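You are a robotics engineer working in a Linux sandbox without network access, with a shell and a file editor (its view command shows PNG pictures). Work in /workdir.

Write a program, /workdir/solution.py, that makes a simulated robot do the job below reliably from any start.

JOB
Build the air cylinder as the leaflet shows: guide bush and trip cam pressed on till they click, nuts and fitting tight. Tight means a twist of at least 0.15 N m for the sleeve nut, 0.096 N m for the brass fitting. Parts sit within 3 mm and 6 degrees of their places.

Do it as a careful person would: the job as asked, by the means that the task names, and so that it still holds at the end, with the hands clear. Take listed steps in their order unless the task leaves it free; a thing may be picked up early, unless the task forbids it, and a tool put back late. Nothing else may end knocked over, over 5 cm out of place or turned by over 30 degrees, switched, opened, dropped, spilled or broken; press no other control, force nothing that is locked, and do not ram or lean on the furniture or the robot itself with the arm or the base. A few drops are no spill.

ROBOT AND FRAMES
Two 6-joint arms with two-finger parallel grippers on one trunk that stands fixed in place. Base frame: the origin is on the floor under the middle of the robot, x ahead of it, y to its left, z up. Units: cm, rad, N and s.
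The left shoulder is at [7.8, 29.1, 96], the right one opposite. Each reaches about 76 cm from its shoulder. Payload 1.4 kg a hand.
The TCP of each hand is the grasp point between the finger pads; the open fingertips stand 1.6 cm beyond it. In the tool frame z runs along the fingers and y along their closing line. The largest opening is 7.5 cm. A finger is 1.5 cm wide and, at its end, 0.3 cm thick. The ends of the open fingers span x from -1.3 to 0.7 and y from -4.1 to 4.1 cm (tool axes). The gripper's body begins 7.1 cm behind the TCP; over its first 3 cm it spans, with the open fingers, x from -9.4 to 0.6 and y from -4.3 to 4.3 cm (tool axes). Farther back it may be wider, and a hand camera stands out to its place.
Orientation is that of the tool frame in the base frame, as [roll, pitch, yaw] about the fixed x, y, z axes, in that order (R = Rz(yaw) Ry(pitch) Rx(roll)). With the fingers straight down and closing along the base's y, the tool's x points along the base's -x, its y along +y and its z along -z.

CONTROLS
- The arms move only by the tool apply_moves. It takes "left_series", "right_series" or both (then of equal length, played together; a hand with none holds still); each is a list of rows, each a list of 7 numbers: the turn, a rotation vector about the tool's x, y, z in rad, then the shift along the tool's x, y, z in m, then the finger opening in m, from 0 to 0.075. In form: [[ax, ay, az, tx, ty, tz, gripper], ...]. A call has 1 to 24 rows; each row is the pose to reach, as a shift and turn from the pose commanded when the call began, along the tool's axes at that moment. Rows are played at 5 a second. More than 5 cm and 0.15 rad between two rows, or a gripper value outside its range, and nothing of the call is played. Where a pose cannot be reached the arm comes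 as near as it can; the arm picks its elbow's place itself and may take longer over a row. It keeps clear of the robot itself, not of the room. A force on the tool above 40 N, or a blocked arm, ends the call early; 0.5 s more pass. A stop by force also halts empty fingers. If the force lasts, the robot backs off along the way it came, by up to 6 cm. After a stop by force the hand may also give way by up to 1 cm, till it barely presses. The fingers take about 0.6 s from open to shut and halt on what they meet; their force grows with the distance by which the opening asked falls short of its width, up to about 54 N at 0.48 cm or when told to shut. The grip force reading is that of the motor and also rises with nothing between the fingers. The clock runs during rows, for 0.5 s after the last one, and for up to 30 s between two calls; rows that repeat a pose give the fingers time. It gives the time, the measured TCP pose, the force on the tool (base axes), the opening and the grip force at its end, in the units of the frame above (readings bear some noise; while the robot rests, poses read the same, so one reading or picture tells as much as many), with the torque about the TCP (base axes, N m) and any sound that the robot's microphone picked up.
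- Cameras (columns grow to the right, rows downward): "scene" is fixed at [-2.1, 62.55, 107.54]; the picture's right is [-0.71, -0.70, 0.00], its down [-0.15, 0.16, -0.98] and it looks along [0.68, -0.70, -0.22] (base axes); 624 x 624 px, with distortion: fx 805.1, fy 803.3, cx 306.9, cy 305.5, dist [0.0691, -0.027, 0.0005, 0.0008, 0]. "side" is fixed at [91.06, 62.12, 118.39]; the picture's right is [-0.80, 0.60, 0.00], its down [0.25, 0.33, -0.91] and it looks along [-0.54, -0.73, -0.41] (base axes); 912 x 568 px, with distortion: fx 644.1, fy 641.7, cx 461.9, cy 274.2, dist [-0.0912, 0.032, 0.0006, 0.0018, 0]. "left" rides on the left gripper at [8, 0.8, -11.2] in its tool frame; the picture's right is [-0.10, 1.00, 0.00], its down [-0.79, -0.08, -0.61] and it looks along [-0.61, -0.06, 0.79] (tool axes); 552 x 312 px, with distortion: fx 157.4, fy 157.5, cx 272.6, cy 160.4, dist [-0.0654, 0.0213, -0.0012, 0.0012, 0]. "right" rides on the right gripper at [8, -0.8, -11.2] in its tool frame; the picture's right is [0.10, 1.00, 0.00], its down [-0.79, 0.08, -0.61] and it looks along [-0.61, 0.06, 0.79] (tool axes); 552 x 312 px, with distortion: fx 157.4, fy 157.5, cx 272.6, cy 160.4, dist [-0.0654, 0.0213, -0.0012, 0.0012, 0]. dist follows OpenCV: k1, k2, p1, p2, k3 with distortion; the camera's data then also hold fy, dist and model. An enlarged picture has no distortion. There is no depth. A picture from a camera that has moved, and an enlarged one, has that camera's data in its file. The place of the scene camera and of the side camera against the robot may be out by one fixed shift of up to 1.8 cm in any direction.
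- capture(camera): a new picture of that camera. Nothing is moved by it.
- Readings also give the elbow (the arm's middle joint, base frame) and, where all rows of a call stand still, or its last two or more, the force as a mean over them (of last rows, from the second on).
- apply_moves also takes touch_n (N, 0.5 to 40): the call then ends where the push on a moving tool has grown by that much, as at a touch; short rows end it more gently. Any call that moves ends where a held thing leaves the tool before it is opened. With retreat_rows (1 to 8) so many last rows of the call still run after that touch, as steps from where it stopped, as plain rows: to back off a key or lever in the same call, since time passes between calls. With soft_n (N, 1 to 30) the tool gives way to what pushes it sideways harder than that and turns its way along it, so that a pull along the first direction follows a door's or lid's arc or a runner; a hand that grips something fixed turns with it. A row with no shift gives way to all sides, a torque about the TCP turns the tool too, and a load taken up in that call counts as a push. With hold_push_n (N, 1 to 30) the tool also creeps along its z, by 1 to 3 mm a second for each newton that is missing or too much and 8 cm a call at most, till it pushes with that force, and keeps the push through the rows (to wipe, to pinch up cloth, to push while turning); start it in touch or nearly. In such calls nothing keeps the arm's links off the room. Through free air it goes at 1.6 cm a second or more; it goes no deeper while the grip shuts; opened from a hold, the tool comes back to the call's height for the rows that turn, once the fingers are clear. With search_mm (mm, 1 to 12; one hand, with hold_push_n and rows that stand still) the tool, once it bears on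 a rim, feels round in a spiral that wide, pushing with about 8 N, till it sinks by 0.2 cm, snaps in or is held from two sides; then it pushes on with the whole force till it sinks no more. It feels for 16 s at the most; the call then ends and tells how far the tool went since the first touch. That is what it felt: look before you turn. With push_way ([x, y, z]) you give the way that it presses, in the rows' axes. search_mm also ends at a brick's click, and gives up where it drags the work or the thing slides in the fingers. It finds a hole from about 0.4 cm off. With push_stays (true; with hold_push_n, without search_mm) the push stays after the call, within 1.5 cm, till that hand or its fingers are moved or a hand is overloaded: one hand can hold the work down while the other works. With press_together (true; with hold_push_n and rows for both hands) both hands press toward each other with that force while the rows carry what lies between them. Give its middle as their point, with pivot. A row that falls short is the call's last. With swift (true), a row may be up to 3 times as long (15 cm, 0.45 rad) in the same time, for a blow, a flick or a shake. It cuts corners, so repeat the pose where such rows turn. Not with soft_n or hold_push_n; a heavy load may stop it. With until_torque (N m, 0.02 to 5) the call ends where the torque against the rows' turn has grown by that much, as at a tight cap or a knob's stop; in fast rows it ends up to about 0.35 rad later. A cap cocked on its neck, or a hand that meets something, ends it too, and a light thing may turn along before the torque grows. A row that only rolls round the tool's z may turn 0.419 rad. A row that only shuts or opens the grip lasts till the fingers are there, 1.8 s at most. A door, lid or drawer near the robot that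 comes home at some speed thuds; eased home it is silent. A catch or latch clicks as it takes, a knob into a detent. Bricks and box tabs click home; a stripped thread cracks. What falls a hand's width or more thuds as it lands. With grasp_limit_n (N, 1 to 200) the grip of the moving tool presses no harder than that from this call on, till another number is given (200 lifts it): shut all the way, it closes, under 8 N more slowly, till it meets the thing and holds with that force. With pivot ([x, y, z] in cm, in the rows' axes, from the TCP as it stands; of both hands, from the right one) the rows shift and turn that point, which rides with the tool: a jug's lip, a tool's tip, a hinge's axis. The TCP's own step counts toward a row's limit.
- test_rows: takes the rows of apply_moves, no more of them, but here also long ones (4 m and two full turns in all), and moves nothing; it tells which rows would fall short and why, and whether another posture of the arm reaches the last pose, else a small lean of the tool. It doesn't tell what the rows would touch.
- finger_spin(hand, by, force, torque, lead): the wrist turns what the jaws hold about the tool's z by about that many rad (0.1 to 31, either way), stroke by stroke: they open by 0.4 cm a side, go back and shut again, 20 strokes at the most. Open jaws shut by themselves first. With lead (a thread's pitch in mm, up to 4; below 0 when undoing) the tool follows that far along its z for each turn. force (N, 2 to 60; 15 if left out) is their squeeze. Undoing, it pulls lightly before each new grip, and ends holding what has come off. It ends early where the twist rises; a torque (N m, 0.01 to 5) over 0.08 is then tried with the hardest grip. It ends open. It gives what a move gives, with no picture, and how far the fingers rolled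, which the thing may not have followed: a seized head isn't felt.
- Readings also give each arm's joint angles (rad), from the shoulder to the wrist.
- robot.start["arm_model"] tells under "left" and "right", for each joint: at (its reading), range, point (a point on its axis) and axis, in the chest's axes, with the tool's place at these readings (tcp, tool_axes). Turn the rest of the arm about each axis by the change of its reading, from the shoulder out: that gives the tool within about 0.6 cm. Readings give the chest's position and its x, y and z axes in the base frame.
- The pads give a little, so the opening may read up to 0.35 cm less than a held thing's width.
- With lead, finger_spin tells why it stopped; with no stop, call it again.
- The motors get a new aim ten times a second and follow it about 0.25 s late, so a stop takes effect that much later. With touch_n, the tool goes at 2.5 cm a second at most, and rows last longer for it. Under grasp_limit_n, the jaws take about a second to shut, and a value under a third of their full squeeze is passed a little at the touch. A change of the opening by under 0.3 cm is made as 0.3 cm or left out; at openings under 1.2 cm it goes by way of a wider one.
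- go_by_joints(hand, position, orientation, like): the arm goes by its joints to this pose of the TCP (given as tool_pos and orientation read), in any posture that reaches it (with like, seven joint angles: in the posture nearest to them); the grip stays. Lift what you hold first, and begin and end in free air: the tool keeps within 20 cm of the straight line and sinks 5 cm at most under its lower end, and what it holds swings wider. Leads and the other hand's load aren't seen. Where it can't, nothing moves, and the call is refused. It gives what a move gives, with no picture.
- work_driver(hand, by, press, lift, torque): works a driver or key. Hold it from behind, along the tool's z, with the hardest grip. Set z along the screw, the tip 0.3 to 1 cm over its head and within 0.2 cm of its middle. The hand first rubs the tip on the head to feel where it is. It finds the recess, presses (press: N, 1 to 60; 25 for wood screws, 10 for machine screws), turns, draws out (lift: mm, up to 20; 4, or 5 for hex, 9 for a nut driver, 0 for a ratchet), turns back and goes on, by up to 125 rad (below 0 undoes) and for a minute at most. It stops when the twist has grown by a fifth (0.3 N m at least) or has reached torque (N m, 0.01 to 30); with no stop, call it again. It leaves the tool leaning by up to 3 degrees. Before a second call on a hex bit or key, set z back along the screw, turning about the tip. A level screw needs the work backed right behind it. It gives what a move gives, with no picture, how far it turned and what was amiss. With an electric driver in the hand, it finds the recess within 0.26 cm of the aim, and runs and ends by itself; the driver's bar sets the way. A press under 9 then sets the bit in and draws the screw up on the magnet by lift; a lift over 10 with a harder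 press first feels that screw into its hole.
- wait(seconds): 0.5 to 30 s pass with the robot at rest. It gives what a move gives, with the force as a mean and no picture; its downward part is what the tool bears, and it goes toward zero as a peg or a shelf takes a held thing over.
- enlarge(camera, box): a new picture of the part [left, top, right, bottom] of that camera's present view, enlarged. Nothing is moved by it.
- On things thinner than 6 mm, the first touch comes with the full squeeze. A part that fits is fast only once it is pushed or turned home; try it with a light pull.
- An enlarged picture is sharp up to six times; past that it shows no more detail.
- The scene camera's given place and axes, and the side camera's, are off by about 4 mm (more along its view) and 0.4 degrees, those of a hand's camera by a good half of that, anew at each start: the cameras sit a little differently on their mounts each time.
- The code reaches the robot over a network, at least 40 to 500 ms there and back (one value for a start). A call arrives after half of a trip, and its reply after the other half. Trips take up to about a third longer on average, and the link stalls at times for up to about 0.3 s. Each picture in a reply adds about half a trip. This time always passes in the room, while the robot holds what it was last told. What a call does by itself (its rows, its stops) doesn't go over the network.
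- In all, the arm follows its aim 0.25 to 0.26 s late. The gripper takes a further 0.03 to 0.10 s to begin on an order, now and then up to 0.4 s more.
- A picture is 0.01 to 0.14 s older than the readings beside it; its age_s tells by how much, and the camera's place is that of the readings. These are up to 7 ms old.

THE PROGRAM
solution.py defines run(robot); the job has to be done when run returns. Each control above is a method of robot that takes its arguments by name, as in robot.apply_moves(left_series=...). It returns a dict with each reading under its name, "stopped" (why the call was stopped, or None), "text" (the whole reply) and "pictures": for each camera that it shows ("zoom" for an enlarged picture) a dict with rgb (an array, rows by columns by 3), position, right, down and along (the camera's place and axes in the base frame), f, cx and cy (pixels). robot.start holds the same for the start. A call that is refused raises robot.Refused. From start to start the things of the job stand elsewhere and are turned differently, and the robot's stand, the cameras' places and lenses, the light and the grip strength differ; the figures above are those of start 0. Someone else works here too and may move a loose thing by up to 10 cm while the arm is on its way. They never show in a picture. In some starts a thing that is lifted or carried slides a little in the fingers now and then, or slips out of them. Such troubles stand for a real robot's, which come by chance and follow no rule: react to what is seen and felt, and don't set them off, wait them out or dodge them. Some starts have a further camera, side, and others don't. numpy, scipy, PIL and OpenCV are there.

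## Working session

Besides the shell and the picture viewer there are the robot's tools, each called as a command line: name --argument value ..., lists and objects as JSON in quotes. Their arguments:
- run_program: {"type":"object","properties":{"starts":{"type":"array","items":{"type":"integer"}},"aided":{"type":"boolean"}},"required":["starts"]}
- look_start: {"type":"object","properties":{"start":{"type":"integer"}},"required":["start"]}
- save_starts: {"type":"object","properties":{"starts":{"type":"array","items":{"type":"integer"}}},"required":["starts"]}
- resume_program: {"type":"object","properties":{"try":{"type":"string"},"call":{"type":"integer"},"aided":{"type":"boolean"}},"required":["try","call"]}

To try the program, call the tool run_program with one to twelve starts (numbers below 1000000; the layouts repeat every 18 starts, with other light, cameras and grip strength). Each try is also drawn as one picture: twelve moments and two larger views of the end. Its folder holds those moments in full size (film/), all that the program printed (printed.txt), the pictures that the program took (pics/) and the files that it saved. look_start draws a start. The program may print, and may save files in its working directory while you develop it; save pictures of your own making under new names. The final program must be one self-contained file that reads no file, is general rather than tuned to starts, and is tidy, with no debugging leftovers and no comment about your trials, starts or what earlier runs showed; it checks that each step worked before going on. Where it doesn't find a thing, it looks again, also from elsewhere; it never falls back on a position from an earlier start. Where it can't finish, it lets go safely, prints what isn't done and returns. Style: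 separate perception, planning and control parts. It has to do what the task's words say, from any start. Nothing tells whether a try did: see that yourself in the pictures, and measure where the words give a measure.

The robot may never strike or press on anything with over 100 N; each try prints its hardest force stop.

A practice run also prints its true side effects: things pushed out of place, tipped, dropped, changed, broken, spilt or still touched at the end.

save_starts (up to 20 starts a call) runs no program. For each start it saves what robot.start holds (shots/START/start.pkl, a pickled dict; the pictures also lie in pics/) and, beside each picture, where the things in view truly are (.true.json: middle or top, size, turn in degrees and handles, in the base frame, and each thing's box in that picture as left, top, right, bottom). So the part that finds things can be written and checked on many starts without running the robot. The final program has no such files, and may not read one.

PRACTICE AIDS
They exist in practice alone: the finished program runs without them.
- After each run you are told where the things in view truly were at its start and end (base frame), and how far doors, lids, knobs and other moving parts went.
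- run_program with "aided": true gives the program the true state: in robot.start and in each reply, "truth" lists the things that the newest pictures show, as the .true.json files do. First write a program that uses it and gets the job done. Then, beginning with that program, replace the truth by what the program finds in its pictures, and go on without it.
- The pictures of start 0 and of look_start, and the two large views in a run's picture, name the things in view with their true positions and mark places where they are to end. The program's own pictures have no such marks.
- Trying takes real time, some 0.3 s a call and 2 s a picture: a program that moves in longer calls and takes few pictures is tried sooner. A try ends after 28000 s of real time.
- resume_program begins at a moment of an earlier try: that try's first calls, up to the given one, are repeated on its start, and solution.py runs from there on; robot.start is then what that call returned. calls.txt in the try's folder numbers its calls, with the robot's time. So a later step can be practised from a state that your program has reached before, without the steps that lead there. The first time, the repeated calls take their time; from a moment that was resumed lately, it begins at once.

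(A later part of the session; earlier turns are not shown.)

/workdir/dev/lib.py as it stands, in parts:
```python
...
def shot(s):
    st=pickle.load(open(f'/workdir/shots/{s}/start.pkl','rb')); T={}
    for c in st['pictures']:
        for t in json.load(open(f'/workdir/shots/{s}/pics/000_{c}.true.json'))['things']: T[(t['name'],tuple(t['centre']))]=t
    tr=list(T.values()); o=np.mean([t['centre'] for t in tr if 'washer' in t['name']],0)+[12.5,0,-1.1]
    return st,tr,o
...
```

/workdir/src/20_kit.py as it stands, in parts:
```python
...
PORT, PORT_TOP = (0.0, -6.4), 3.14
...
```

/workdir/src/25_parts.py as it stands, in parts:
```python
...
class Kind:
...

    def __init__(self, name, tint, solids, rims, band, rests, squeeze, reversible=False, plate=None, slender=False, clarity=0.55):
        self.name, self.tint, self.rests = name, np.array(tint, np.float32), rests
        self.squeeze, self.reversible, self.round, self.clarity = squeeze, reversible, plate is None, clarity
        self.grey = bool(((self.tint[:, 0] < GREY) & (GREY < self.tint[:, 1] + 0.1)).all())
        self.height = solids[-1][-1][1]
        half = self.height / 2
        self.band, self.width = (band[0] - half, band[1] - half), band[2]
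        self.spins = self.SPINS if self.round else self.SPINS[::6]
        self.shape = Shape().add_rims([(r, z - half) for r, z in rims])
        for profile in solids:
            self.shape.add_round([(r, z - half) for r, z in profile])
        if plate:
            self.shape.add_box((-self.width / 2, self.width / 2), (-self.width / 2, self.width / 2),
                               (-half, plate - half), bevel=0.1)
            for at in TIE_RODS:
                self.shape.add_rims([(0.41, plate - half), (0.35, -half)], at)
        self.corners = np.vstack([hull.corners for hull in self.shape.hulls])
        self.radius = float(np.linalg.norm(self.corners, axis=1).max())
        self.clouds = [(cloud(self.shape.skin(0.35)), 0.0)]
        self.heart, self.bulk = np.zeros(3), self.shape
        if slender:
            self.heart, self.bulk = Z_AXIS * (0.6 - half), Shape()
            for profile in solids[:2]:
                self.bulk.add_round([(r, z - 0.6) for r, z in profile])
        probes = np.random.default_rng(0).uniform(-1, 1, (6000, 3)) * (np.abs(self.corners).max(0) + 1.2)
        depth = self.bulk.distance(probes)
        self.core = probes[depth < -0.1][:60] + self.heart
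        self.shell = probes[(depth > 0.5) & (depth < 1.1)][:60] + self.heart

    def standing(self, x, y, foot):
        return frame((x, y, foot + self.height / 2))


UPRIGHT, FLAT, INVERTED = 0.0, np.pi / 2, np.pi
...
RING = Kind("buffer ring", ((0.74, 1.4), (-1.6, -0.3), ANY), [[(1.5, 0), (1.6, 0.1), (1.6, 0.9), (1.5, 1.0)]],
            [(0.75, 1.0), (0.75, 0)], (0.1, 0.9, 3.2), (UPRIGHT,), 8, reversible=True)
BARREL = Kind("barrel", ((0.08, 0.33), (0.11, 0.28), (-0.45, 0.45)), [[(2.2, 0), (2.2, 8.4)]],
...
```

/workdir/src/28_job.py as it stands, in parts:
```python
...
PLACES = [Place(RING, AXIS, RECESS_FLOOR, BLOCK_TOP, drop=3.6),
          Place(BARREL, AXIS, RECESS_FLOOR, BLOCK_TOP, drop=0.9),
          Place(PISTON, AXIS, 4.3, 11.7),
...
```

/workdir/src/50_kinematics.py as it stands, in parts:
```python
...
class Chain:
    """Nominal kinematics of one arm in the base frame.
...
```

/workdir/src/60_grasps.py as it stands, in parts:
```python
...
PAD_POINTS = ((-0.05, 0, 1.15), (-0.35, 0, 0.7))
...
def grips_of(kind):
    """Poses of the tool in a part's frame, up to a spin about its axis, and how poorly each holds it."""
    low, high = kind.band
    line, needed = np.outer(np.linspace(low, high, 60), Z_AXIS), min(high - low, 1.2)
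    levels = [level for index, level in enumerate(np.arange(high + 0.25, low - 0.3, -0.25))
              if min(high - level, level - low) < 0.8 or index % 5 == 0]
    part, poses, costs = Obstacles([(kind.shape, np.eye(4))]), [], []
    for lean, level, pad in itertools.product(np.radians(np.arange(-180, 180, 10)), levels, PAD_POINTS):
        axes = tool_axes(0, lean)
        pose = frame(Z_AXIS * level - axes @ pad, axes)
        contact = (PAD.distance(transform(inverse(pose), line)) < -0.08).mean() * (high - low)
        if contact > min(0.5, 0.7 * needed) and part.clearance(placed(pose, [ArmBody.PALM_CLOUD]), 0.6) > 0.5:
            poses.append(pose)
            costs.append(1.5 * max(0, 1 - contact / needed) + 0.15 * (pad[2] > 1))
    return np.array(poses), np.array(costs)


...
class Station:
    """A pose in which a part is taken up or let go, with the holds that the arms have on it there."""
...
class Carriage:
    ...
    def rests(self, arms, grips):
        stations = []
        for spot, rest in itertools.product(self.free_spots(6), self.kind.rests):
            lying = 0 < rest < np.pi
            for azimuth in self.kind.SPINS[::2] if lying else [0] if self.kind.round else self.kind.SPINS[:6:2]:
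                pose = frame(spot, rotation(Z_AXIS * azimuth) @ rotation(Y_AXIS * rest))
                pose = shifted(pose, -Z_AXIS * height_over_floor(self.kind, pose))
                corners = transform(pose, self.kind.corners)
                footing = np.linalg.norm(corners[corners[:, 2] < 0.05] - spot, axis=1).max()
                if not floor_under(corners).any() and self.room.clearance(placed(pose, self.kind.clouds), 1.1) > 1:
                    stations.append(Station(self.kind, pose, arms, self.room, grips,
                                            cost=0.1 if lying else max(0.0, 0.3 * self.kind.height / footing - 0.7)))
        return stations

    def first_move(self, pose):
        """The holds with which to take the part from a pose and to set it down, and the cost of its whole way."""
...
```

```bash
cd /workdir && cat src/70_arm.py src/75_eyes.py dev/e6.py dev/note.py dev/lib.py dev/plantest.py dev/findtest.py
```

```text
# =============================================================================================
# Control: the arms
# =============================================================================================

class Setback(Exception):
    """A step did not go as planned."""


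class Arm:
    """Moves one arm, and knows from its readings where it is."""

    ROWS_PER_CALL, TRANSIT_MARGIN = 20, 1.6

    def __init__(self, rig, side, kit_origin):
        start = rig.robot.start
        self.rig, self.side = rig, side
        self.chain = Chain(start["arm_model"][side], np.array(start["chest position"], float))
        self.kinematics = Kinematics(self.chain, kit_origin)
        self.command, self.asked_opening = self.read_pose, FULL_OPENING
        self.mount = inverse(self.read_pose) @ camera_pose(start["pictures"][side])
        self.body = ArmBody(self.kinematics, np.copysign(0.8, self.chain.base[1]))
        self.held, self.held_pose = None, np.eye(4)

    def reading(self, name):
        return self.rig.readings[f"{self.side}_{name}"]

    @property
    def read_pose(self):
        return frame(self.reading("tool_pos"), Rotation.from_euler("xyz", self.reading("orientation")).as_matrix())

    @property
    def angles(self):
        return self.chain.angles(self.read_pose)

    @property
    def pose(self):
        return self.kinematics.pose(self.angles)

    @property
    def opening(self):
        return self.reading("grip_width")

    @property
    def load(self):
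        return placed(self.held_pose, self.held.kind.clouds) if self.held else []

    def bodies(self):
        return self.body.hand_bodies(self.pose, self.opening) + self.body.limb_bodies(self.angles)

    def play(self, commands, openings=None, **options):
        """Plays commanded poses of the base frame. Tells whether all were played."""
        openings = [self.asked_opening] * len(commands) if openings is None else openings
        for first in range(0, len(commands), self.ROWS_PER_CALL):
            batch = list(zip(commands, openings))[first:first + self.ROWS_PER_CALL]
            steps = [(inverse(self.command) @ command, opening) for command, opening in batch]
            rows = [[*rotation_vector(step[:3, :3]), *step[:3, 3] / 100, opening / 100] for step, opening in steps]
            reply = self.rig.call("apply_moves", **{f"{self.side}_series": np.array(rows).tolist()}, **options)
            self.command, self.asked_opening = batch[-1]
            if reply["stopped"] or any("out of reach" in key for key in reply):
                self.command = self.read_pose
                return False
        return True

    def command_for(self, pose):
        return self.chain.pose(self.kinematics.angles(pose))

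    def sweep(self, corners, **options):
        """Goes through the corners of a way in joint space, easing in and out of each leg."""
        commands = []
        for a, b in zip(corners, corners[1:]):
            poses = [self.chain.pose(angles) for angles in np.linspace(a, b, 9)]
            steps = np.array([difference(p, q) for p, q in zip(poses, poses[1:])])
            rows = 8 * max(np.linalg.norm(steps[:, :3], axis=1).max() / 4.0,
                           np.linalg.norm(steps[:, 3:], axis=1).max() / 0.135, np.abs(b - a).max() / 8 / 0.2)
            speeds = np.minimum(1, 0.45 * np.minimum(np.arange(1, rows + 3), np.arange(1, rows + 3)[::-1]))
            shares = np.cumsum(speeds) / speeds.sum() if rows > 0.4 else [1.0]
            commands += [self.chain.pose(a + (b - a) * share) for share in shares]
        return self.play(commands, **options)

    def travel(self, goal_angles, obstacles, opening=None):
        """Takes the arm through free air to a posture."""
        if opening is not None:
            self.set_opening(opening)
        load, width = self.load, self.opening
        finder = PathFinder(lambda angles: obstacles.clearance(self.body.clouds(angles, width, load), 5.0, -1.0),
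                            self.chain.low + 0.06, self.chain.high - 0.06)
        corners = finder.path(self.angles, goal_angles, self.TRANSIT_MARGIN)
        if corners is None:
            raise Setback(f"no free way for the {self.side} arm")
        if not self.sweep([self.chain.angles(self.command), *corners[1:]]):
            raise Setback(f"the {self.side} arm was stopped on its way")

    def glide(self, goal, step=1.0, **options):
        """Takes the tool in a straight line to a pose of the kit frame."""
        return self.play(line_of_poses(self.command, self.command_for(goal), step, 0.1), **options)

    def set_opening(self, opening, **options):
        if abs(opening - self.asked_opening) > 0.05:
            self.play([self.command], [min(opening, FULL_OPENING)], **options)


class Rig:
    """The robot with its two arms, and its latest readings."""

    def __init__(self, robot, kit_origin):
        self.robot, self.readings = robot, dict(robot.start)
        self.arms = [Arm(self, side, kit_origin) for side in ("left", "right")]

    def call(self, control, **arguments):
        reply = getattr(self.robot, control)(**arguments)
        self.readings.update(reply)
        return reply

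    def other(self, arm):
        return self.arms[1 - self.arms.index(arm)]


# =============================================================================================
# Control: taking pictures
# =============================================================================================

def narrowing(first, last):
    """Tolerances that close in from first to last."""
    count = max(2, int(np.log(max(first, last) / last) / np.log(1.7)) + 2)
    return tuple(np.geomspace(max(first, last), last, count))


def box_around(view, points):
    """The smallest sharp enlargement of a view that holds the points."""
    pixels = view.project(points)
    low, high = pixels.min(0), pixels.max(0)
    half = view.size * np.clip(((high - low) / view.size).max(), 1 / 6, 1) / 2
    middle = np.clip((low + high) / 2, half, view.size - half)
    return np.r_[middle - half, middle + half]


def tiles(view, points, zoom, most):
    """A few enlargements that together hold most of the points that a view shows."""
    pixels = view.project(points[~hidden_by(view.blockers, points, view.eye)])
    pixels, half = pixels[view.shows(pixels)], view.size / zoom / 2
    middles, boxes = np.clip(pixels, half, view.size - half), []
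    while len(boxes) < most and len(pixels) > 0.04 * len(points):
        holds = (np.abs(pixels - middles[:, None]) < 0.94 * half).all(2)
        best = int(np.argmax(holds.sum(1)))
        boxes.append(np.r_[middles[best] - half, middles[best] + half])
        pixels = pixels[~holds[best]]
    return boxes


class Eyes:
    """Takes pictures and gives them as views posed in the kit frame."""

    GOOD_SHARE = 0.42

    def __init__(self, rig, scene):
        self.rig, self.scene, self.fixed = rig, scene, {}

    def capture(self, camera):
        return self.rig.call("capture", camera=camera)["pictures"][camera]

    def enlarged_picture(self, camera, box):
        return self.rig.call("enlarge", camera=camera, box=[int(round(edge)) for edge in box])["pictures"]["zoom"]

    def enlarge(self, view, box):
        return View(view.camera, self.enlarged_picture(view.camera, box), view.pose, view.blockers)

    def robot_bodies(self):
        return [body for arm in self.rig.arms for body in arm.bodies()]

    def calibrate_mount(self, arm):
        """Finds how the hand's camera sits against the fingers."""
        layout, pictures, openings = View(arm.side, self.rig.robot.start["pictures"][arm.side], arm.mount), [], []
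        for opening in (FULL_OPENING, 5.0, 2.0):
            arm.set_opening(opening)
            half = arm.opening / 2 + 1.2
            box = box_around(layout, [(0, side * half, z) for side in (-1, 1) for z in (-2, 2.6)])
            pictures.append(self.enlarged_picture(arm.side, box))
            openings.append(arm.opening)
        arm.mount = fit_mount(pictures, openings, arm.mount).pose

    def find_pose(self, views, information, doubt, **bodies):
        """Fits the camera of views; where it may be far off, from several first guesses."""
        guess = views[0].pose
        if doubt > 1.6:
            fits = []
            for shift in ((0, 0, 0), (2, 0, 0), (-2, 0, 0), (0, 2, 0), (0, -2, 0)):
                views[0].pose = shifted(guess, shift)
                aimed = aim_at_mat(views[0], 0.12) if bodies.get("carried") else views[0].pose
                fits.append(fit_camera(views[:1], aimed, information, narrowing(2.0, 0.15), **bodies))
                if sum(fit.share > max(0.55, fits[-1].share - 0.02) for fit in fits) > 1:
                    break
            guess, doubt = max(fits, key=lambda fit: fit.share).pose, 0.4
        return fit_camera(views, guess, information, narrowing(doubt, 0.07), **bodies)

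    def from_hand(self, arm, choose_boxes):
        """Views of a hand's camera: the whole picture first, then the enlargements that
        choose_boxes(view) asks for. The arm's kinematics learn from them."""
        picture = self.capture(arm.side)
        angles, camera = arm.angles, arm.pose @ arm.mount
        own = finger_bodies(np.eye(4), arm.opening) + [(PALM, np.eye(4))]
        load = [(arm.held.kind.shape, arm.held_pose)] if arm.held else []
        others = self.rig.other(arm).bodies()
        wide = View(arm.side, picture, camera, others + [(shape, arm.pose @ place) for shape, place in own])
        views = [wide] + [self.enlarge(wide, box) for box in choose_boxes(wide)]

        lever = np.eye(6)
        lever[:3, 3:] = -cross_matrix(camera[:3, 3] - arm.pose[:3, 3])
        covariance = lever @ arm.kinematics.uncertainty(angles) @ lever.T
        doubt = 2.5 * Fit(camera, covariance, 0, 0).spread_at(camera[:3, 3] * [1, 1, 0] + 10 * camera[:3, 2] * [1, 1, 0])
        wide.blockers = others
        fit = self.find_pose(views, np.linalg.inv(covariance), doubt, **self.scene.landmarks_and_occluders(),
                             carried=[(shape, inverse(arm.mount) @ place) for shape, place in own + load])
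        note("hand", arm.side, "doubt %.2f share %.2f found %d" % (doubt, fit.share, fit.found), difference(fit.pose, camera))
        if fit.share > self.GOOD_SHARE and fit.found > 40:
            back = np.linalg.inv(lever)
            arm.kinematics.learn(angles, fit.pose @ inverse(arm.mount), back @ fit.covariance @ back.T)
        tool = arm.kinematics.pose(angles)
        for view in views:
            view.pose, view.blockers = tool @ arm.mount, others + [(shape, tool @ place) for shape, place in own]
        return views

    def calibrate_fixed(self, camera, kit_origin, area):
        """Finds the pose of a fixed camera and gives its views of the area; none where it fails."""
        picture = self.capture(camera)
        wide = View(camera, picture, shifted(camera_pose(picture), -kit_origin), self.robot_bodies())
        views = [wide] + [self.enlarge(wide, box) for box in tiles(wide, area, 2.2, 3)]
        fit = self.find_pose(views, stiffness(2.5, 0.01), 3.0)
        note("fixed", camera, "share %.2f found %d" % (fit.share, fit.found), difference(fit.pose, shifted(camera_pose(picture), -kit_origin)))
        if fit.share < self.GOOD_SHARE or fit.found < 150:
            return []
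        for view in views:
            view.pose = fit.pose
        self.fixed[camera] = wide
        return views
class Scene0:
    def landmarks_and_occluders(self): return {}
def run(robot):
    origin=find_kit([View(c,p,camera_pose(p)) for c,p in robot.start['pictures'].items()]); note(origin)
    rig=Rig(robot,origin); eyes=Eyes(rig,Scene0())
    xs,ys=np.meshgrid(np.arange(-24,22,2.),np.arange(-34,35,2.)); area=np.c_[xs.ravel(),ys.ravel(),np.zeros(xs.size)]
    block=[(Shape().add_box((-25,30),(-50,60),(-1,15)),np.eye(4)),(Shape().add_box((18,40),(-25,25),(-1,28)),np.eye(4)),(Shape().add_box((-8,17.5),(-45,45),(78,88)).add_box((-5,5),(-5,5),(80,160)),frame(-origin))]
    def go(arm,q): arm.travel(q,Obstacles(block+rig.other(arm).bodies()))
    park=lambda arm: parking_angles(arm.body,[np.array(p['position'])-origin for c,p in robot.start['pictures'].items() if c not in('left','right')],np.vstack([area[::3],area[(abs(area)<7).all(1)]+[0,0,15]]))
    views=[]
    for arm in rig.arms: go(arm,park(arm))
    for arm in rig.arms:
        s=np.sign(arm.chain.base[1])
        for i,(p,d) in enumerate([((-12,16*s,0),(.35,-.1*s,-1)),((0,16*s,0),(.1,-.6*s,-1)),((6,14*s,0),(.7,.1*s,-1))]):
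            q=viewpoint(arm.body,arm.mount,np.array(p,float),38,lambda D: 1.5*np.linalg.norm(D-unit(d),axis=1),Obstacles(block+rig.other(arm).bodies()),[])
            note(arm.side,p,q,(arm.kinematics.pose(q)@arm.mount)[:3,3])
            go(arm,q)
            if i==0:
                m=arm.mount; eyes.calibrate_mount(arm); note('mount',difference(arm.mount,m)); arm.set_opening(7.5)
            views+=eyes.from_hand(arm,lambda v: tiles(v,area,3,4))
        go(arm,park(arm)); note(arm.kinematics.errors)
    for c in robot.start['pictures']:
        if c not in('left','right'): views+=eyes.calibrate_fixed(c,origin,area)
    pickle.dump(dict(origin=origin,views=[view_dict(v) for v in views],errors=[a.kinematics.errors for a in rig.arms],truth=robot.start.get('truth')),open('survey.pkl','wb'))
    print(len(views))


import time as _time, pickle
_T0 = _time.time()
np.set_printoptions(precision=3, suppress=True, linewidth=200)
_LOG = open("log.txt", "w")


def note(*words):
    print("%6.0f" % (_time.time() - _T0), *words, file=_LOG, flush=True)


def view_dict(v):
    return dict(camera=v.camera, rgb=v.rgb, pose=v.pose, f=v.focal[0], fy=v.focal[1], cx=v.centre[0] + .5, cy=v.centre[1] + .5,
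                dist=v.distortion, blockers=[([h.corners for h in s.hulls], p) for s, p in v.blockers])
import sys, glob, pickle, json, time, os
from PIL import Image
for _f in sorted(glob.glob('/workdir/src/*.py')): exec(compile(open(_f).read(),_f,'exec'))
np.set_printoptions(precision=3,suppress=True,linewidth=200)
def dots(view,X,im=None,scale=1,col=(255,0,255),r=10):
    if im is None: im=cv2.resize(view.rgb,None,fx=scale,fy=scale,interpolation=cv2.INTER_CUBIC)
    for u in (view.project(X)+0.5)*scale-0.5:
        if abs(u).max()<5e3: cv2.circle(im,(int(round(u[0]*16)),int(round(u[1]*16))),r,col,-1,cv2.LINE_AA,4)
    return im
def show(view,bodies,scale=1,im=None,col=(255,0,255),px=5,occ=()):
    for b in bodies:
        X,_=visible_edges(view,*b,[o for o in list(bodies)+list(occ) if o is not b],np.clip(px/scale/view.scale_at(b[1][:3,3]),0.04,0.8)); im=dots(view,X,im,scale,col)
    return im
def sheet(ims,cols,path='/tmp/a.png',width=None):
    h=max(i.shape[0] for i in ims); w=max(i.shape[1] for i in ims); rows=-(-len(ims)//cols); W=np.zeros((rows*h,cols*w,3),np.uint8)
    for k,i in enumerate(ims): W[k//cols*h:k//cols*h+i.shape[0],k%cols*w:k%cols*w+i.shape[1]]=i
    if width: W=cv2.resize(W,None,fx=width/W.shape[1],fy=width/W.shape[1],interpolation=cv2.INTER_AREA)
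    Image.fromarray(W).save(path)
def label(im,t): cv2.putText(im,str(t),(5,18),0,0.6,(255,255,0),2); return im
def shot(s):
    st=pickle.load(open(f'/workdir/shots/{s}/start.pkl','rb')); T={}
    for c in st['pictures']:
        for t in json.load(open(f'/workdir/shots/{s}/pics/000_{c}.true.json'))['things']: T[(t['name'],tuple(t['centre']))]=t
    tr=list(T.values()); o=np.mean([t['centre'] for t in tr if 'washer' in t['name']],0)+[12.5,0,-1.1]
    return st,tr,o
KINDS={'buffer ring':RING,'cylinder barrel':BARREL,'rodded piston':PISTON,'return spring':SPRING,'front cap':CAP,'guide bush':BUSH,'nylon washer':WASHER,'sleeve nut':NUT,'trip cam':CAM,'brass fitting':FITTING}
def rpose(r,h): return frame(r[h+'_tool_pos'],Rotation.from_euler('xyz',r[h+'_orientation']).as_matrix())
def crop(V,X,rad,out=200,bodies=()):
    u=V.project(X); s=max(8,rad*V.scale_at(X)); k=out/(2*s)
    im=cv2.warpAffine(V.rgb,np.array([[k,0,out/2-k*u[0]],[0,k,out/2-k*u[1]]]),(out,out),flags=cv2.INTER_CUBIC)
    for b in bodies:
        P,_=visible_edges(V,*b,[],rad/25)
        for q in (V.project(P)-u)*k+out/2:
            if abs(q).max()<2e3: cv2.circle(im,(int(q[0]*16),int(q[1]*16)),8,(255,0,255),-1,cv2.LINE_AA,4)
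    return im
def note(*a): print(*a)
def dict_view(d):
    bl=[]
    for hs,p in d['blockers']:
        s=Shape()
        for h in hs: s.add_hull(h)
        bl.append((s,p))
    return View(d['camera'],d,d['pose'],bl)
def survey(s):
    d=pickle.load(open(glob.glob(f'/workdir/runs/0[01]?_start{s}/survey.pkl')[-1] if s not in(19,31) else f'/workdir/runs/009_start{s}/survey.pkl','rb'))
    return d,[dict_view(v) for v in d['views']]
exec(open('dev/lib.py').read())
R=pickle.load(open('dev/truthfit.pkl','rb')); ROOMS=pickle.load(open('dev/rooms.pkl','rb'))
class FakeArm:
    def __init__(s,st,side,o):
        s.side=side; s.chain=Chain(st['arm_model'][side],np.array(st['chest position'],float)); s.kinematics=Kinematics(s.chain,o); s.body=ArmBody(s.kinematics,np.copysign(.8,s.chain.base[1]))
def describe(h):
    g=inverse(h.station.pose)@h.tool; lean=np.degrees(np.arctan2(g[:3,2]@cross(g[:3,1],Z_AXIS),-g[2,2]))
    return '%s t%d l%d r%.0f c%.1f'%(h.arm.side[0],np.degrees(np.arccos(-h.tool[2,2])),round(lean),h.rise,h.cost)
def job(s):
    st,tr,o=shot(s%18); arms=[FakeArm(st,h,o) for h in('left','right')]; out=[]
    room=[(FIXTURE,np.eye(4)),(SHIRTS,np.eye(4)),*zip((TRUNK,TRAY,LEAFLET),ROOMS[s])]
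    parts=[[KINDS[r[0]],r[1],False] for r in R[s]]; T0=time.time()
    for pl in PLACES:
        p=next(p for p in parts if p[0] is pl.kind and not p[2]); t0=time.time()
        C=Carriage(pl,arms,room+[(q[0].shape,q[1]) for q in parts if q is not p]); c,h=C.first_move(p[1])
        d=f'{pl.kind.name.split()[-1]} {c:.1f} x{len(C.log) if h else 0} {time.time()-t0:.0f}s'
        if h and len(sys.argv)>1: d+=' '+' | '.join(describe(a)+' > '+describe(b)+' z%.1f'%b.station.pose[2,3] for a,b in C.log)+' drop %.1f\n'%(C.log[-1][1].station.pose[2,3]-pl.pose[2,3])
        out.append(d); p[1],p[2]=pl.pose,True
    print(s,int(o[0]),'%.0fs'%(time.time()-T0),', '.join(out),flush=True)
if __name__=='__main__':
  import multiprocessing as mp
  with mp.Pool(2) as p: p.map(job,[int(a) for a in sys.argv[1:]] or range(18,36),1)
exec(open('dev/lib.py').read())
R=pickle.load(open('dev/truthfit.pkl','rb'))
def job(s):
    d,V=survey(s); st,tr,o=shot(s%18); T0=time.time(); out=[]
    if len(sys.argv)>1 and sys.argv[1]=='noside': V=[v for v in V if v.camera!='side']
    room=[(FIXTURE,np.eye(4)),(SHIRTS,np.eye(4)),*zip((TRUNK,TRAY,LEAFLET),pickle.load(open('dev/rooms.pkl','rb'))[s])]
    F=PartFinder(V,(-25.5,-33,-0.55),(32,38,13),room)
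    for at in WASHER_PEGS: F.take(WASHER,WASHER.standing(*at,.9))
    for k,n in ((RING,1),(SPRING,1),(CAP,1),(CAM,1),(FITTING,1),(BUSH,1),(NUT,4),(BARREL,1),(PISTON,1)):
        t0=time.time(); P=F.find(k,n); ms=sorted([m[0] for m in F.log])[::-1]
        ok=[1 for p in P for r in R[s] if KINDS[r[0]] is k and norm(p[:3,3]-r[1][:3,3])<(0.2 if k is not SPRING else .35) and (abs if k.reversible else float)(p[:3,2]@r[1][:3,2])>np.cos(.1)]
        out.append(f'{k.name.split()[-1][:4]} '+'/'.join('%d'%(100*m) for m in ms[n-1:n+1])+('' if len(ok)==n else f' XXX{sorted(F.log)[::-1][:n+1]} TRUE {[(r[1][:3,3].round(1).tolist(),r[1][:3,2].round(1).tolist()) for r in R[s] if KINDS[r[0]] is k]}')+(f' ({time.time()-t0:.1f})' if s==18 else ''))
    print(s,'%.0fs'%(time.time()-T0),' '.join(out),flush=True)
import multiprocessing as mp
with mp.Pool(2) as p: p.map(job,[int(a) for a in sys.argv[2:]] or range(18,36))
```

View /workdir/start0/pics/000_side.png

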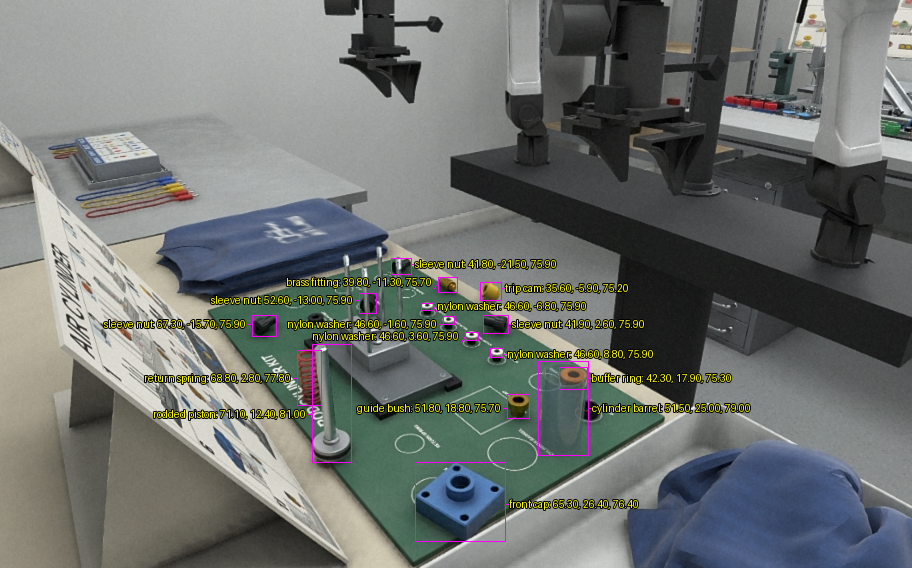

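```bash
cd /workdir && ls; ls runs; ls runs/001*/ runs/001*/pics | head -50; ls /tmp/*.png
```

```text
dev
pics
runs
shots
solution.py
src
start0
001_start0
003_start0
004_start10
004_start11
004_start13
004_start14
004_start16
004_start3
004_start4
004_start5
004_start7
004_start9
005_start0
005_start11
005_start13
006_start10
006_start11
006_start9
007_start0
007_start15
008_start19
008_start31
009_start19
009_start31
010_start18
010_start20
010_start21
010_start22
010_start23
010_start24
010_start25
010_start26
011_start27
011_start28
011_start29
011_start30
011_start32
011_start33
011_start34
011_start35
runs/001_start0/:
calls.txt
film
film.png
pics
printed.txt
s0.png
s1.png
s2.png
s3.png
solution.py
z0.png
z1.png
z2.png
z3.png
z4.png
z5.png

runs/001_start0/pics:
000_left.json
000_left.png
000_right.json
000_right.png
000_scene.json
000_scene.png
000_side.json
000_side.png
001_zoom.json
001_zoom.png
002_zoom.json
002_zoom.png
003_zoom.json
003_zoom.png
004_zoom.json
004_zoom.png
005_zoom.json
005_zoom.png
006_zoom.json
006_zoom.png
007_zoom.json
007_zoom.png
009_zoom.json
009_zoom.png
010_zoom.json
010_zoom.png
011_zoom.json
011_zoom.png
/tmp/a.png
/tmp/b.png
/tmp/sc0.png
/tmp/sc1.png
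```

```bash
cd /workdir && ls pics | head; python - <<'E'
from PIL import Image
import glob
for f in sorted(glob.glob('runs/001_start0/*.png'))+sorted(glob.glob('runs/003_start0/*.png')): print(f, Image.open(f).size)
E
cat runs/001_start0/calls.txt | head -30
```

```text
runs/001_start0/film.png (1280, 1000)
runs/001_start0/s0.png (912, 572)
runs/001_start0/s1.png (912, 572)
runs/001_start0/s2.png (912, 572)
runs/001_start0/s3.png (912, 572)
runs/001_start0/z0.png (624, 624)
runs/001_start0/z1.png (624, 624)
runs/001_start0/z2.png (624, 624)
runs/001_start0/z3.png (624, 624)
runs/001_start0/z4.png (624, 624)
runs/001_start0/z5.png (624, 624)
runs/003_start0/film.png (1280, 1000)
1 0.3 s enlarge
2 1.2 s enlarge
3 2.1 s enlarge
4 2.9 s enlarge
5 3.7 s enlarge
6 4.5 s enlarge
7 5.3 s enlarge
8 6.3 s enlarge
9 7.3 s enlarge
10 8.2 s enlarge
```

View /workdir/runs/001_start0/z0.png

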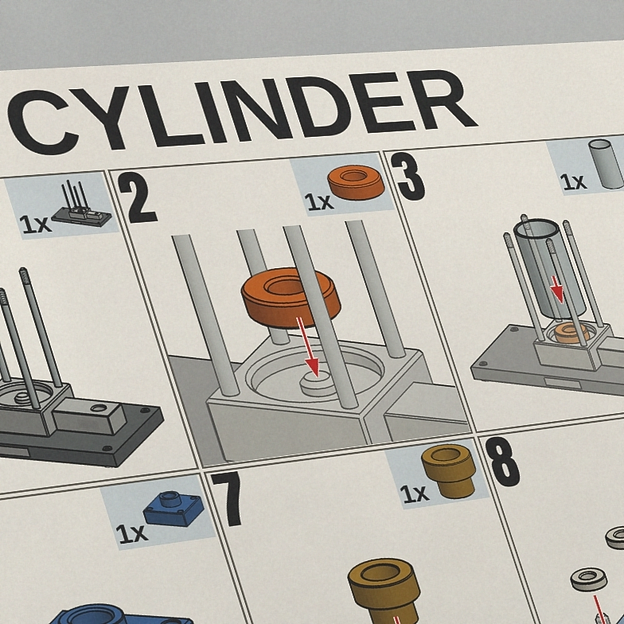

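```bash
cd /workdir && python - <<'E'
from PIL import Image
ims=[Image.open(f'runs/001_start0/z{i}.png').convert('RGB') for i in range(6)]
W=Image.new('RGB',(624*3,624*2))
for i,im in enumerate(ims): W.paste(im,(i%3*624,i//3*624))
W.save('/tmp/a.png')
E
```

```text
(no output)
```

View /tmp/a.png

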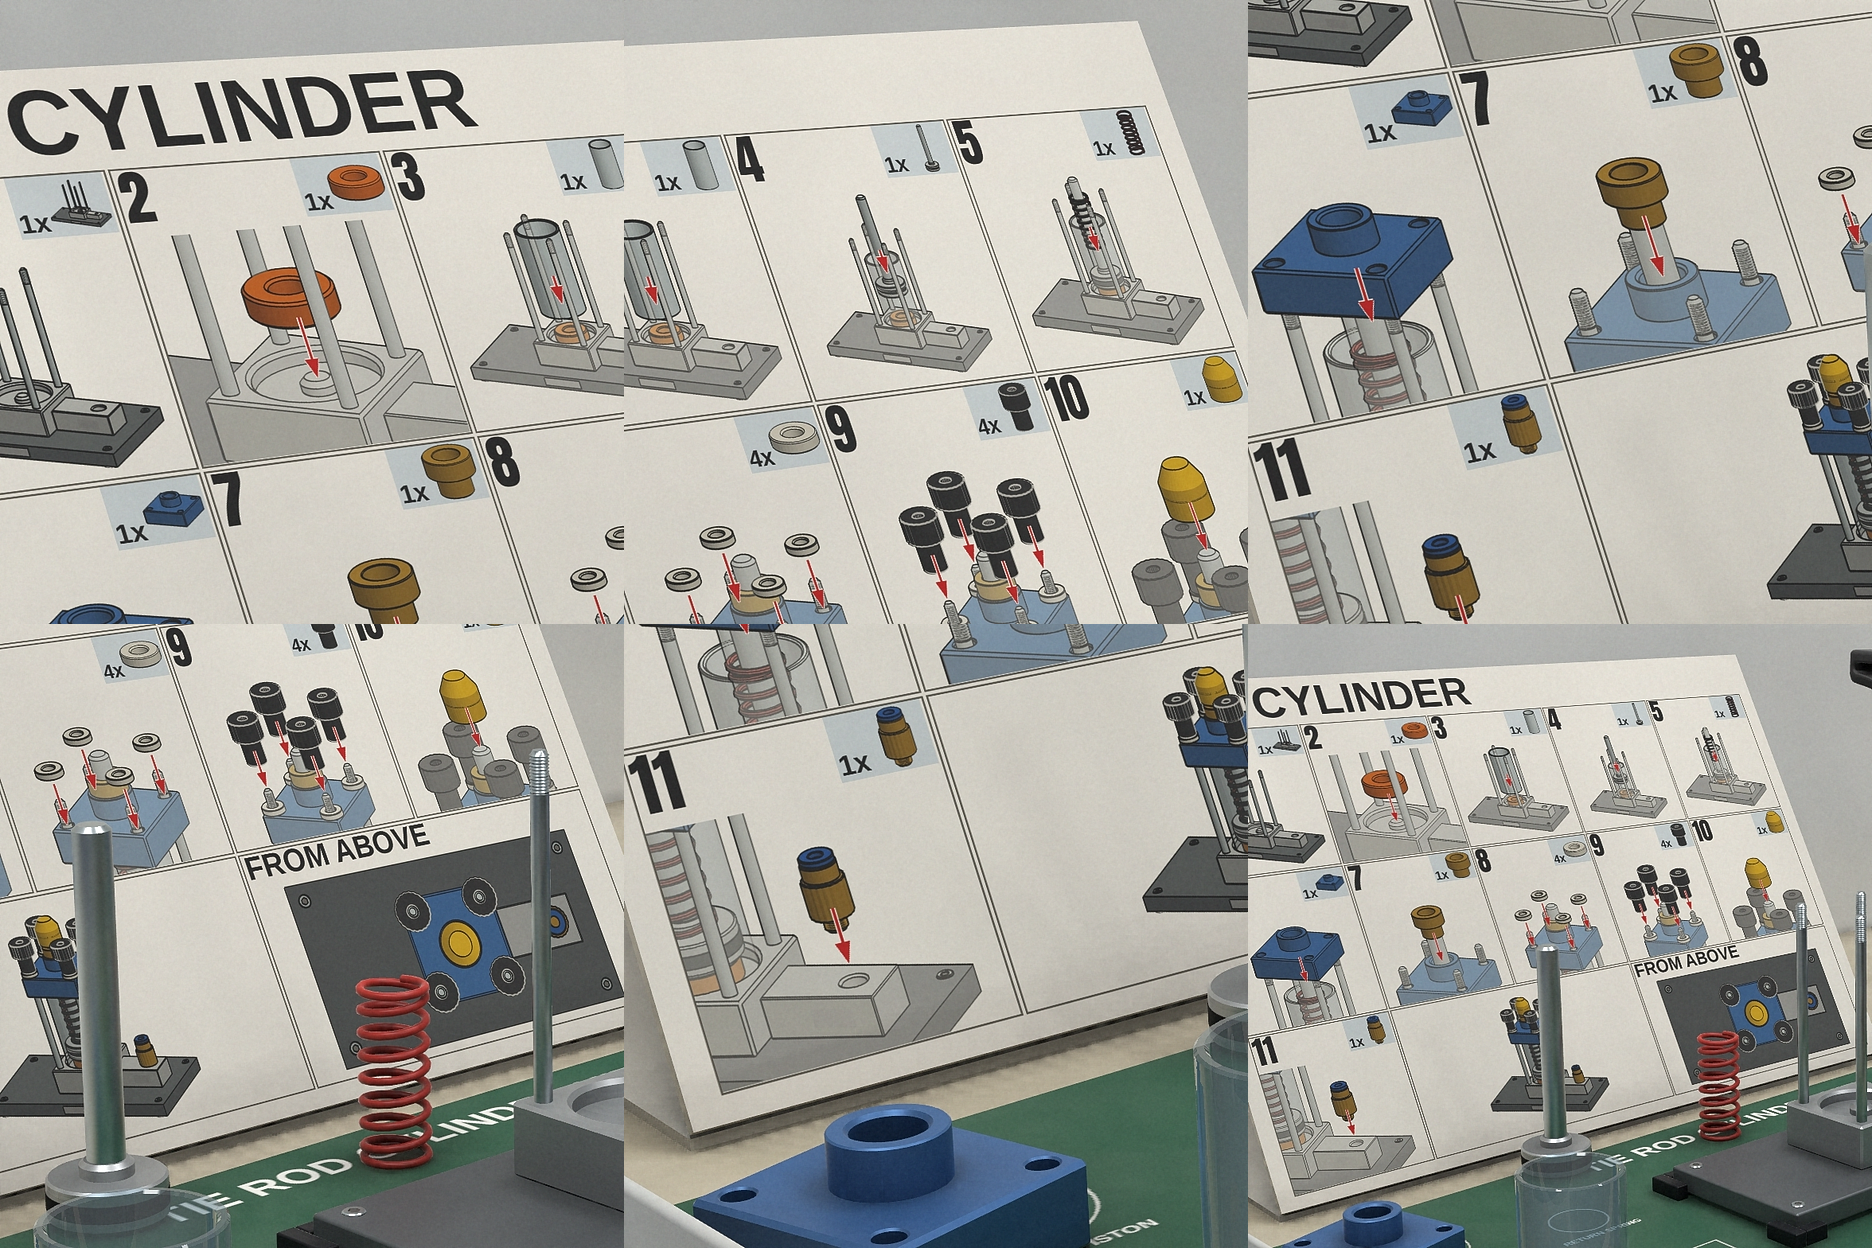

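```bash
cd /workdir && export OMP_NUM_THREADS=1 OPENBLAS_NUM_THREADS=1 && python - <<'E'
import re
p='src/60_grasps.py'; s=open(p).read()
s=s.replace("""    for lean, level, pad in itertools.product(np.radians(np.arange(-180, 180, 10)), levels, PAD_POINTS):
""","""    for lean, level, pad in itertools.product(kind.leans, levels, PAD_POINTS):
""")
s=s.replace("""        return stations

    def first_move""","""        if self.kind is RING:
            stations.append(Station(RING, RING.standing(0, PORT[1] + 0.2, PORT_TOP), arms, self.room, grips))
        return stations

    def first_move""")
open(p,'w').write(s)
p='src/25_parts.py'; s=open(p).read()
s=s.replace("slender=False, clarity=0.55):","slender=False, clarity=0.55,\n                 leans=np.arange(-180, 180, 10)):")
s=s.replace("""        self.spins = self.SPINS if""","""        self.leans = np.radians(leans)
        self.spins = self.SPINS if""")
s=s.replace("(UPRIGHT,), 8, reversible=True)","(UPRIGHT,), 8, reversible=True,\n            leans=np.arange(-90, 90, 2.5))")
open(p,'w').write(s)
p='src/28_job.py'; s=open(p).read()
s=s.replace("BLOCK_TOP, drop=0.9)","BLOCK_TOP, drop=2.9)")
open(p,'w').write(s)
E
sed -i 's/for pl in PLACES:/for pl in PLACES[:int(os.environ.get("N",99))]:/' dev/plantest.py
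N=2 timeout 550 python dev/plantest.py $(seq 18 35); python - <<'E'
exec(open('/workdir/dev/lib.py').read())
st,tr,o=shot(0); c=Chain(st['arm_model']['left'],np.array(st['chest position'],float)); print(c.low,c.high,c.base,c.upper,c.fore,c.neck,c.tcp)
E
```

```text
18 59 8s ring 9.7 x2 5s r t50 l50 r2 c0.1 > r t50 l50 r2 c1.4 z3.6 | r t62 l63 r2 c1.4 > r t62 l63 r12 c3.0 z5.3 drop 1.5
, barrel 3.5 x1 3s l t49 l50 r2 c0.1 > l t50 l50 r10 c2.9 z10.4 drop 2.9

19 39 17s ring 2.3 x1 9s r t17 l-47 r2 c0.0 > r t47 l-47 r12 c2.1 z4.7 drop 0.9
, barrel 2.1 x1 8s r t19 l20 r2 c0.1 > r t20 l20 r12 c2.0 z9.7 drop 2.2

20 54 18s ring 9.4 x2 8s r t49 l50 r2 c0.2 > r t50 l50 r2 c1.4 z3.6 | l t42 l-42 r2 c1.7 > l t42 l-42 r12 c1.9 z4.4 drop 0.6
, barrel 7.0 x2 10s l t42 l-50 r4 c0.1 > l t42 l-50 r4 c0.2 z2.2 | r t40 l50 r2 c0.2 > r t50 l50 r10 c2.9 z10.4 drop 2.9

22 49 16s ring 9.4 x2 12s r t22 l-22 r8 c0.0 > r t22 l-22 r2 c1.1 z3.6 | l t62 l63 r10 c1.4 > l t62 l63 r12 c2.8 z5.3 drop 1.5
, barrel 2.6 x1 4s l t29 l30 r4 c0.0 > l t29 l30 r10 c2.5 z10.4 drop 2.9

21 39 33s ring 8.1 x2 27s r t14 l-15 r2 c0.0 > r t14 l-15 r2 c1.1 z3.6 | r t44 l-45 r2 c1.3 > r t44 l-45 r12 c2.1 z4.7 drop 0.9
, barrel 2.1 x1 6s r t19 l20 r2 c0.1 > r t20 l20 r12 c2.0 z9.7 drop 2.2

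24 54 14s ring 9.2 x2 10s r t19 l-20 r2 c0.0 > r t19 l-20 r2 c1.1 z3.6 | r t62 l63 r2 c1.4 > r t62 l63 r12 c3.0 z5.3 drop 1.5
, barrel 3.5 x1 4s l t36 l50 r6 c0.1 > l t50 l50 r10 c2.9 z10.4 drop 2.9

23 39 27s ring 8.2 x2 21s r t0 l0 r2 c0.0 > r t0 l0 r10 c1.1 z3.6 | r t44 l-45 r2 c1.3 > r t44 l-45 r12 c2.1 z4.7 drop 0.9
, barrel 2.1 x1 6s r t19 l20 r2 c0.1 > r t20 l20 r12 c2.0 z9.7 drop 2.2

26 49 19s ring 8.9 x2 15s r t43 l43 r12 c0.2 > r t42 l43 r4 c1.3 z3.6 | r t44 l-45 r2 c1.3 > r t44 l-45 r12 c2.1 z4.7 drop 0.9
, barrel 2.6 x1 4s r t29 l30 r4 c0.0 > r t29 l30 r10 c2.5 z10.4 drop 2.9

25 44 26s ring 8.1 x2 19s r t14 l-15 r2 c0.0 > r t14 l-15 r2 c1.1 z3.6 | r t44 l-45 r2 c1.3 > r t44 l-45 r12 c2.1 z4.7 drop 0.9
, barrel 2.6 x1 6s r t29 l30 r4 c0.0 > r t29 l30 r10 c2.5 z10.4 drop 2.9

27 49 19s ring 8.7 x2 15s r t42 l42 r2 c0.1 > r t42 l43 r4 c1.3 z3.6 | r t44 l-45 r2 c1.3 > r t44 l-45 r12 c2.1 z4.7 drop 0.9
, barrel 2.9 x1 4s l t40 l40 r2 c0.1 > l t40 l40 r10 c2.7 z10.4 drop 2.9

28 44 25s ring 12.7 x3 20s l t22 l-22 r6 c1.0 > l t22 l-22 r2 c0.0 z0.5 | r t14 l-15 r2 c0.0 > r t14 l-15 r2 c1.1 z3.6 | r t42 l-42 r2 c1.3 > r t42 l-42 r12 c2.0 z4.7 drop 0.9
, barrel 2.6 x1 5s l t29 l30 r4 c0.0 > l t29 l30 r10 c2.5 z10.4 drop 2.9

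29 54 13s ring 9.7 x2 9s r t43 l43 r6 c0.1 > r t42 l43 r4 c1.3 z3.6 | r t62 l63 r2 c1.4 > r t62 l63 r12 c3.0 z5.3 drop 1.5
, barrel 2.9 x1 4s r t39 l40 r2 c0.1 > r t40 l40 r10 c2.7 z10.4 drop 2.9

30 54 11s ring 9.8 x2 7s r t49 l50 r2 c0.1 > r t50 l50 r2 c1.4 z3.6 | r t62 l63 r10 c1.4 > r t62 l63 r12 c2.7 z5.3 drop 1.5
, barrel 3.0 x1 4s l t39 l40 r2 c0.2 > l t40 l40 r10 c2.7 z10.4 drop 2.9

31 59 8s ring 9.1 x2 6s r t24 l-25 r2 c0.0 > r t24 l-25 r2 c1.3 z3.6 | r t42 l-42 r2 c1.3 > r t42 l-42 r12 c2.2 z4.4 drop 0.6
, barrel 4.0 x1 2s r t50 l50 r2 c0.5 > r t50 l50 r10 c2.7 z10.4 drop 2.9

32 44 9s ring 3.1 x1 4s r t43 l65 r2 c0.1 > r t65 l65 r12 c2.7 z5.3 drop 1.5
, barrel 3.4 x1 5s r t29 l50 r6 c0.0 > r t50 l50 r10 c2.9 z10.4 drop 2.9

34 54 11s ring 13.4 x3 7s l t49 l50 r2 c0.1 > l t50 l50 r2 c0.1 z0.5 | r t22 l-22 r2 c0.0 > r t22 l-22 r2 c1.4 z3.6 | r t62 l63 r2 c1.4 > r t62 l63 r12 c3.0 z5.3 drop 1.5
, barrel 2.9 x1 4s l t39 l40 r2 c0.1 > l t40 l40 r10 c2.7 z10.4 drop 2.9

33 44 29s ring 8.5 x2 22s r t14 l-15 r2 c0.0 > r t14 l-15 r2 c1.1 z3.6 | l t42 l-42 r2 c1.4 > l t42 l-42 r12 c1.9 z4.4 drop 0.6
, barrel 2.4 x1 8s l t19 l20 r4 c0.0 > l t20 l20 r10 c2.3 z10.4 drop 2.9

35 44 23s ring 8.1 x2 18s r t14 l-15 r2 c0.0 > r t14 l-15 r2 c1.1 z3.6 | r t44 l-45 r2 c1.3 > r t44 l-45 r12 c2.1 z4.7 drop 0.9
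, barrel 2.1 x1 5s r t19 l20 r2 c0.1 > r t20 l20 r12 c2.0 z9.7 drop 2.2

[-3.019 -1.536  0.44  -1.536 -1.536 -2.059] [2.583 2.059 3.054 1.536 1.536 2.059] [ 6.   30.01 96.01] 26.399339006876666 25.22532457670268 7.401659375402209 [ 4.403  0.008 16.634]
```

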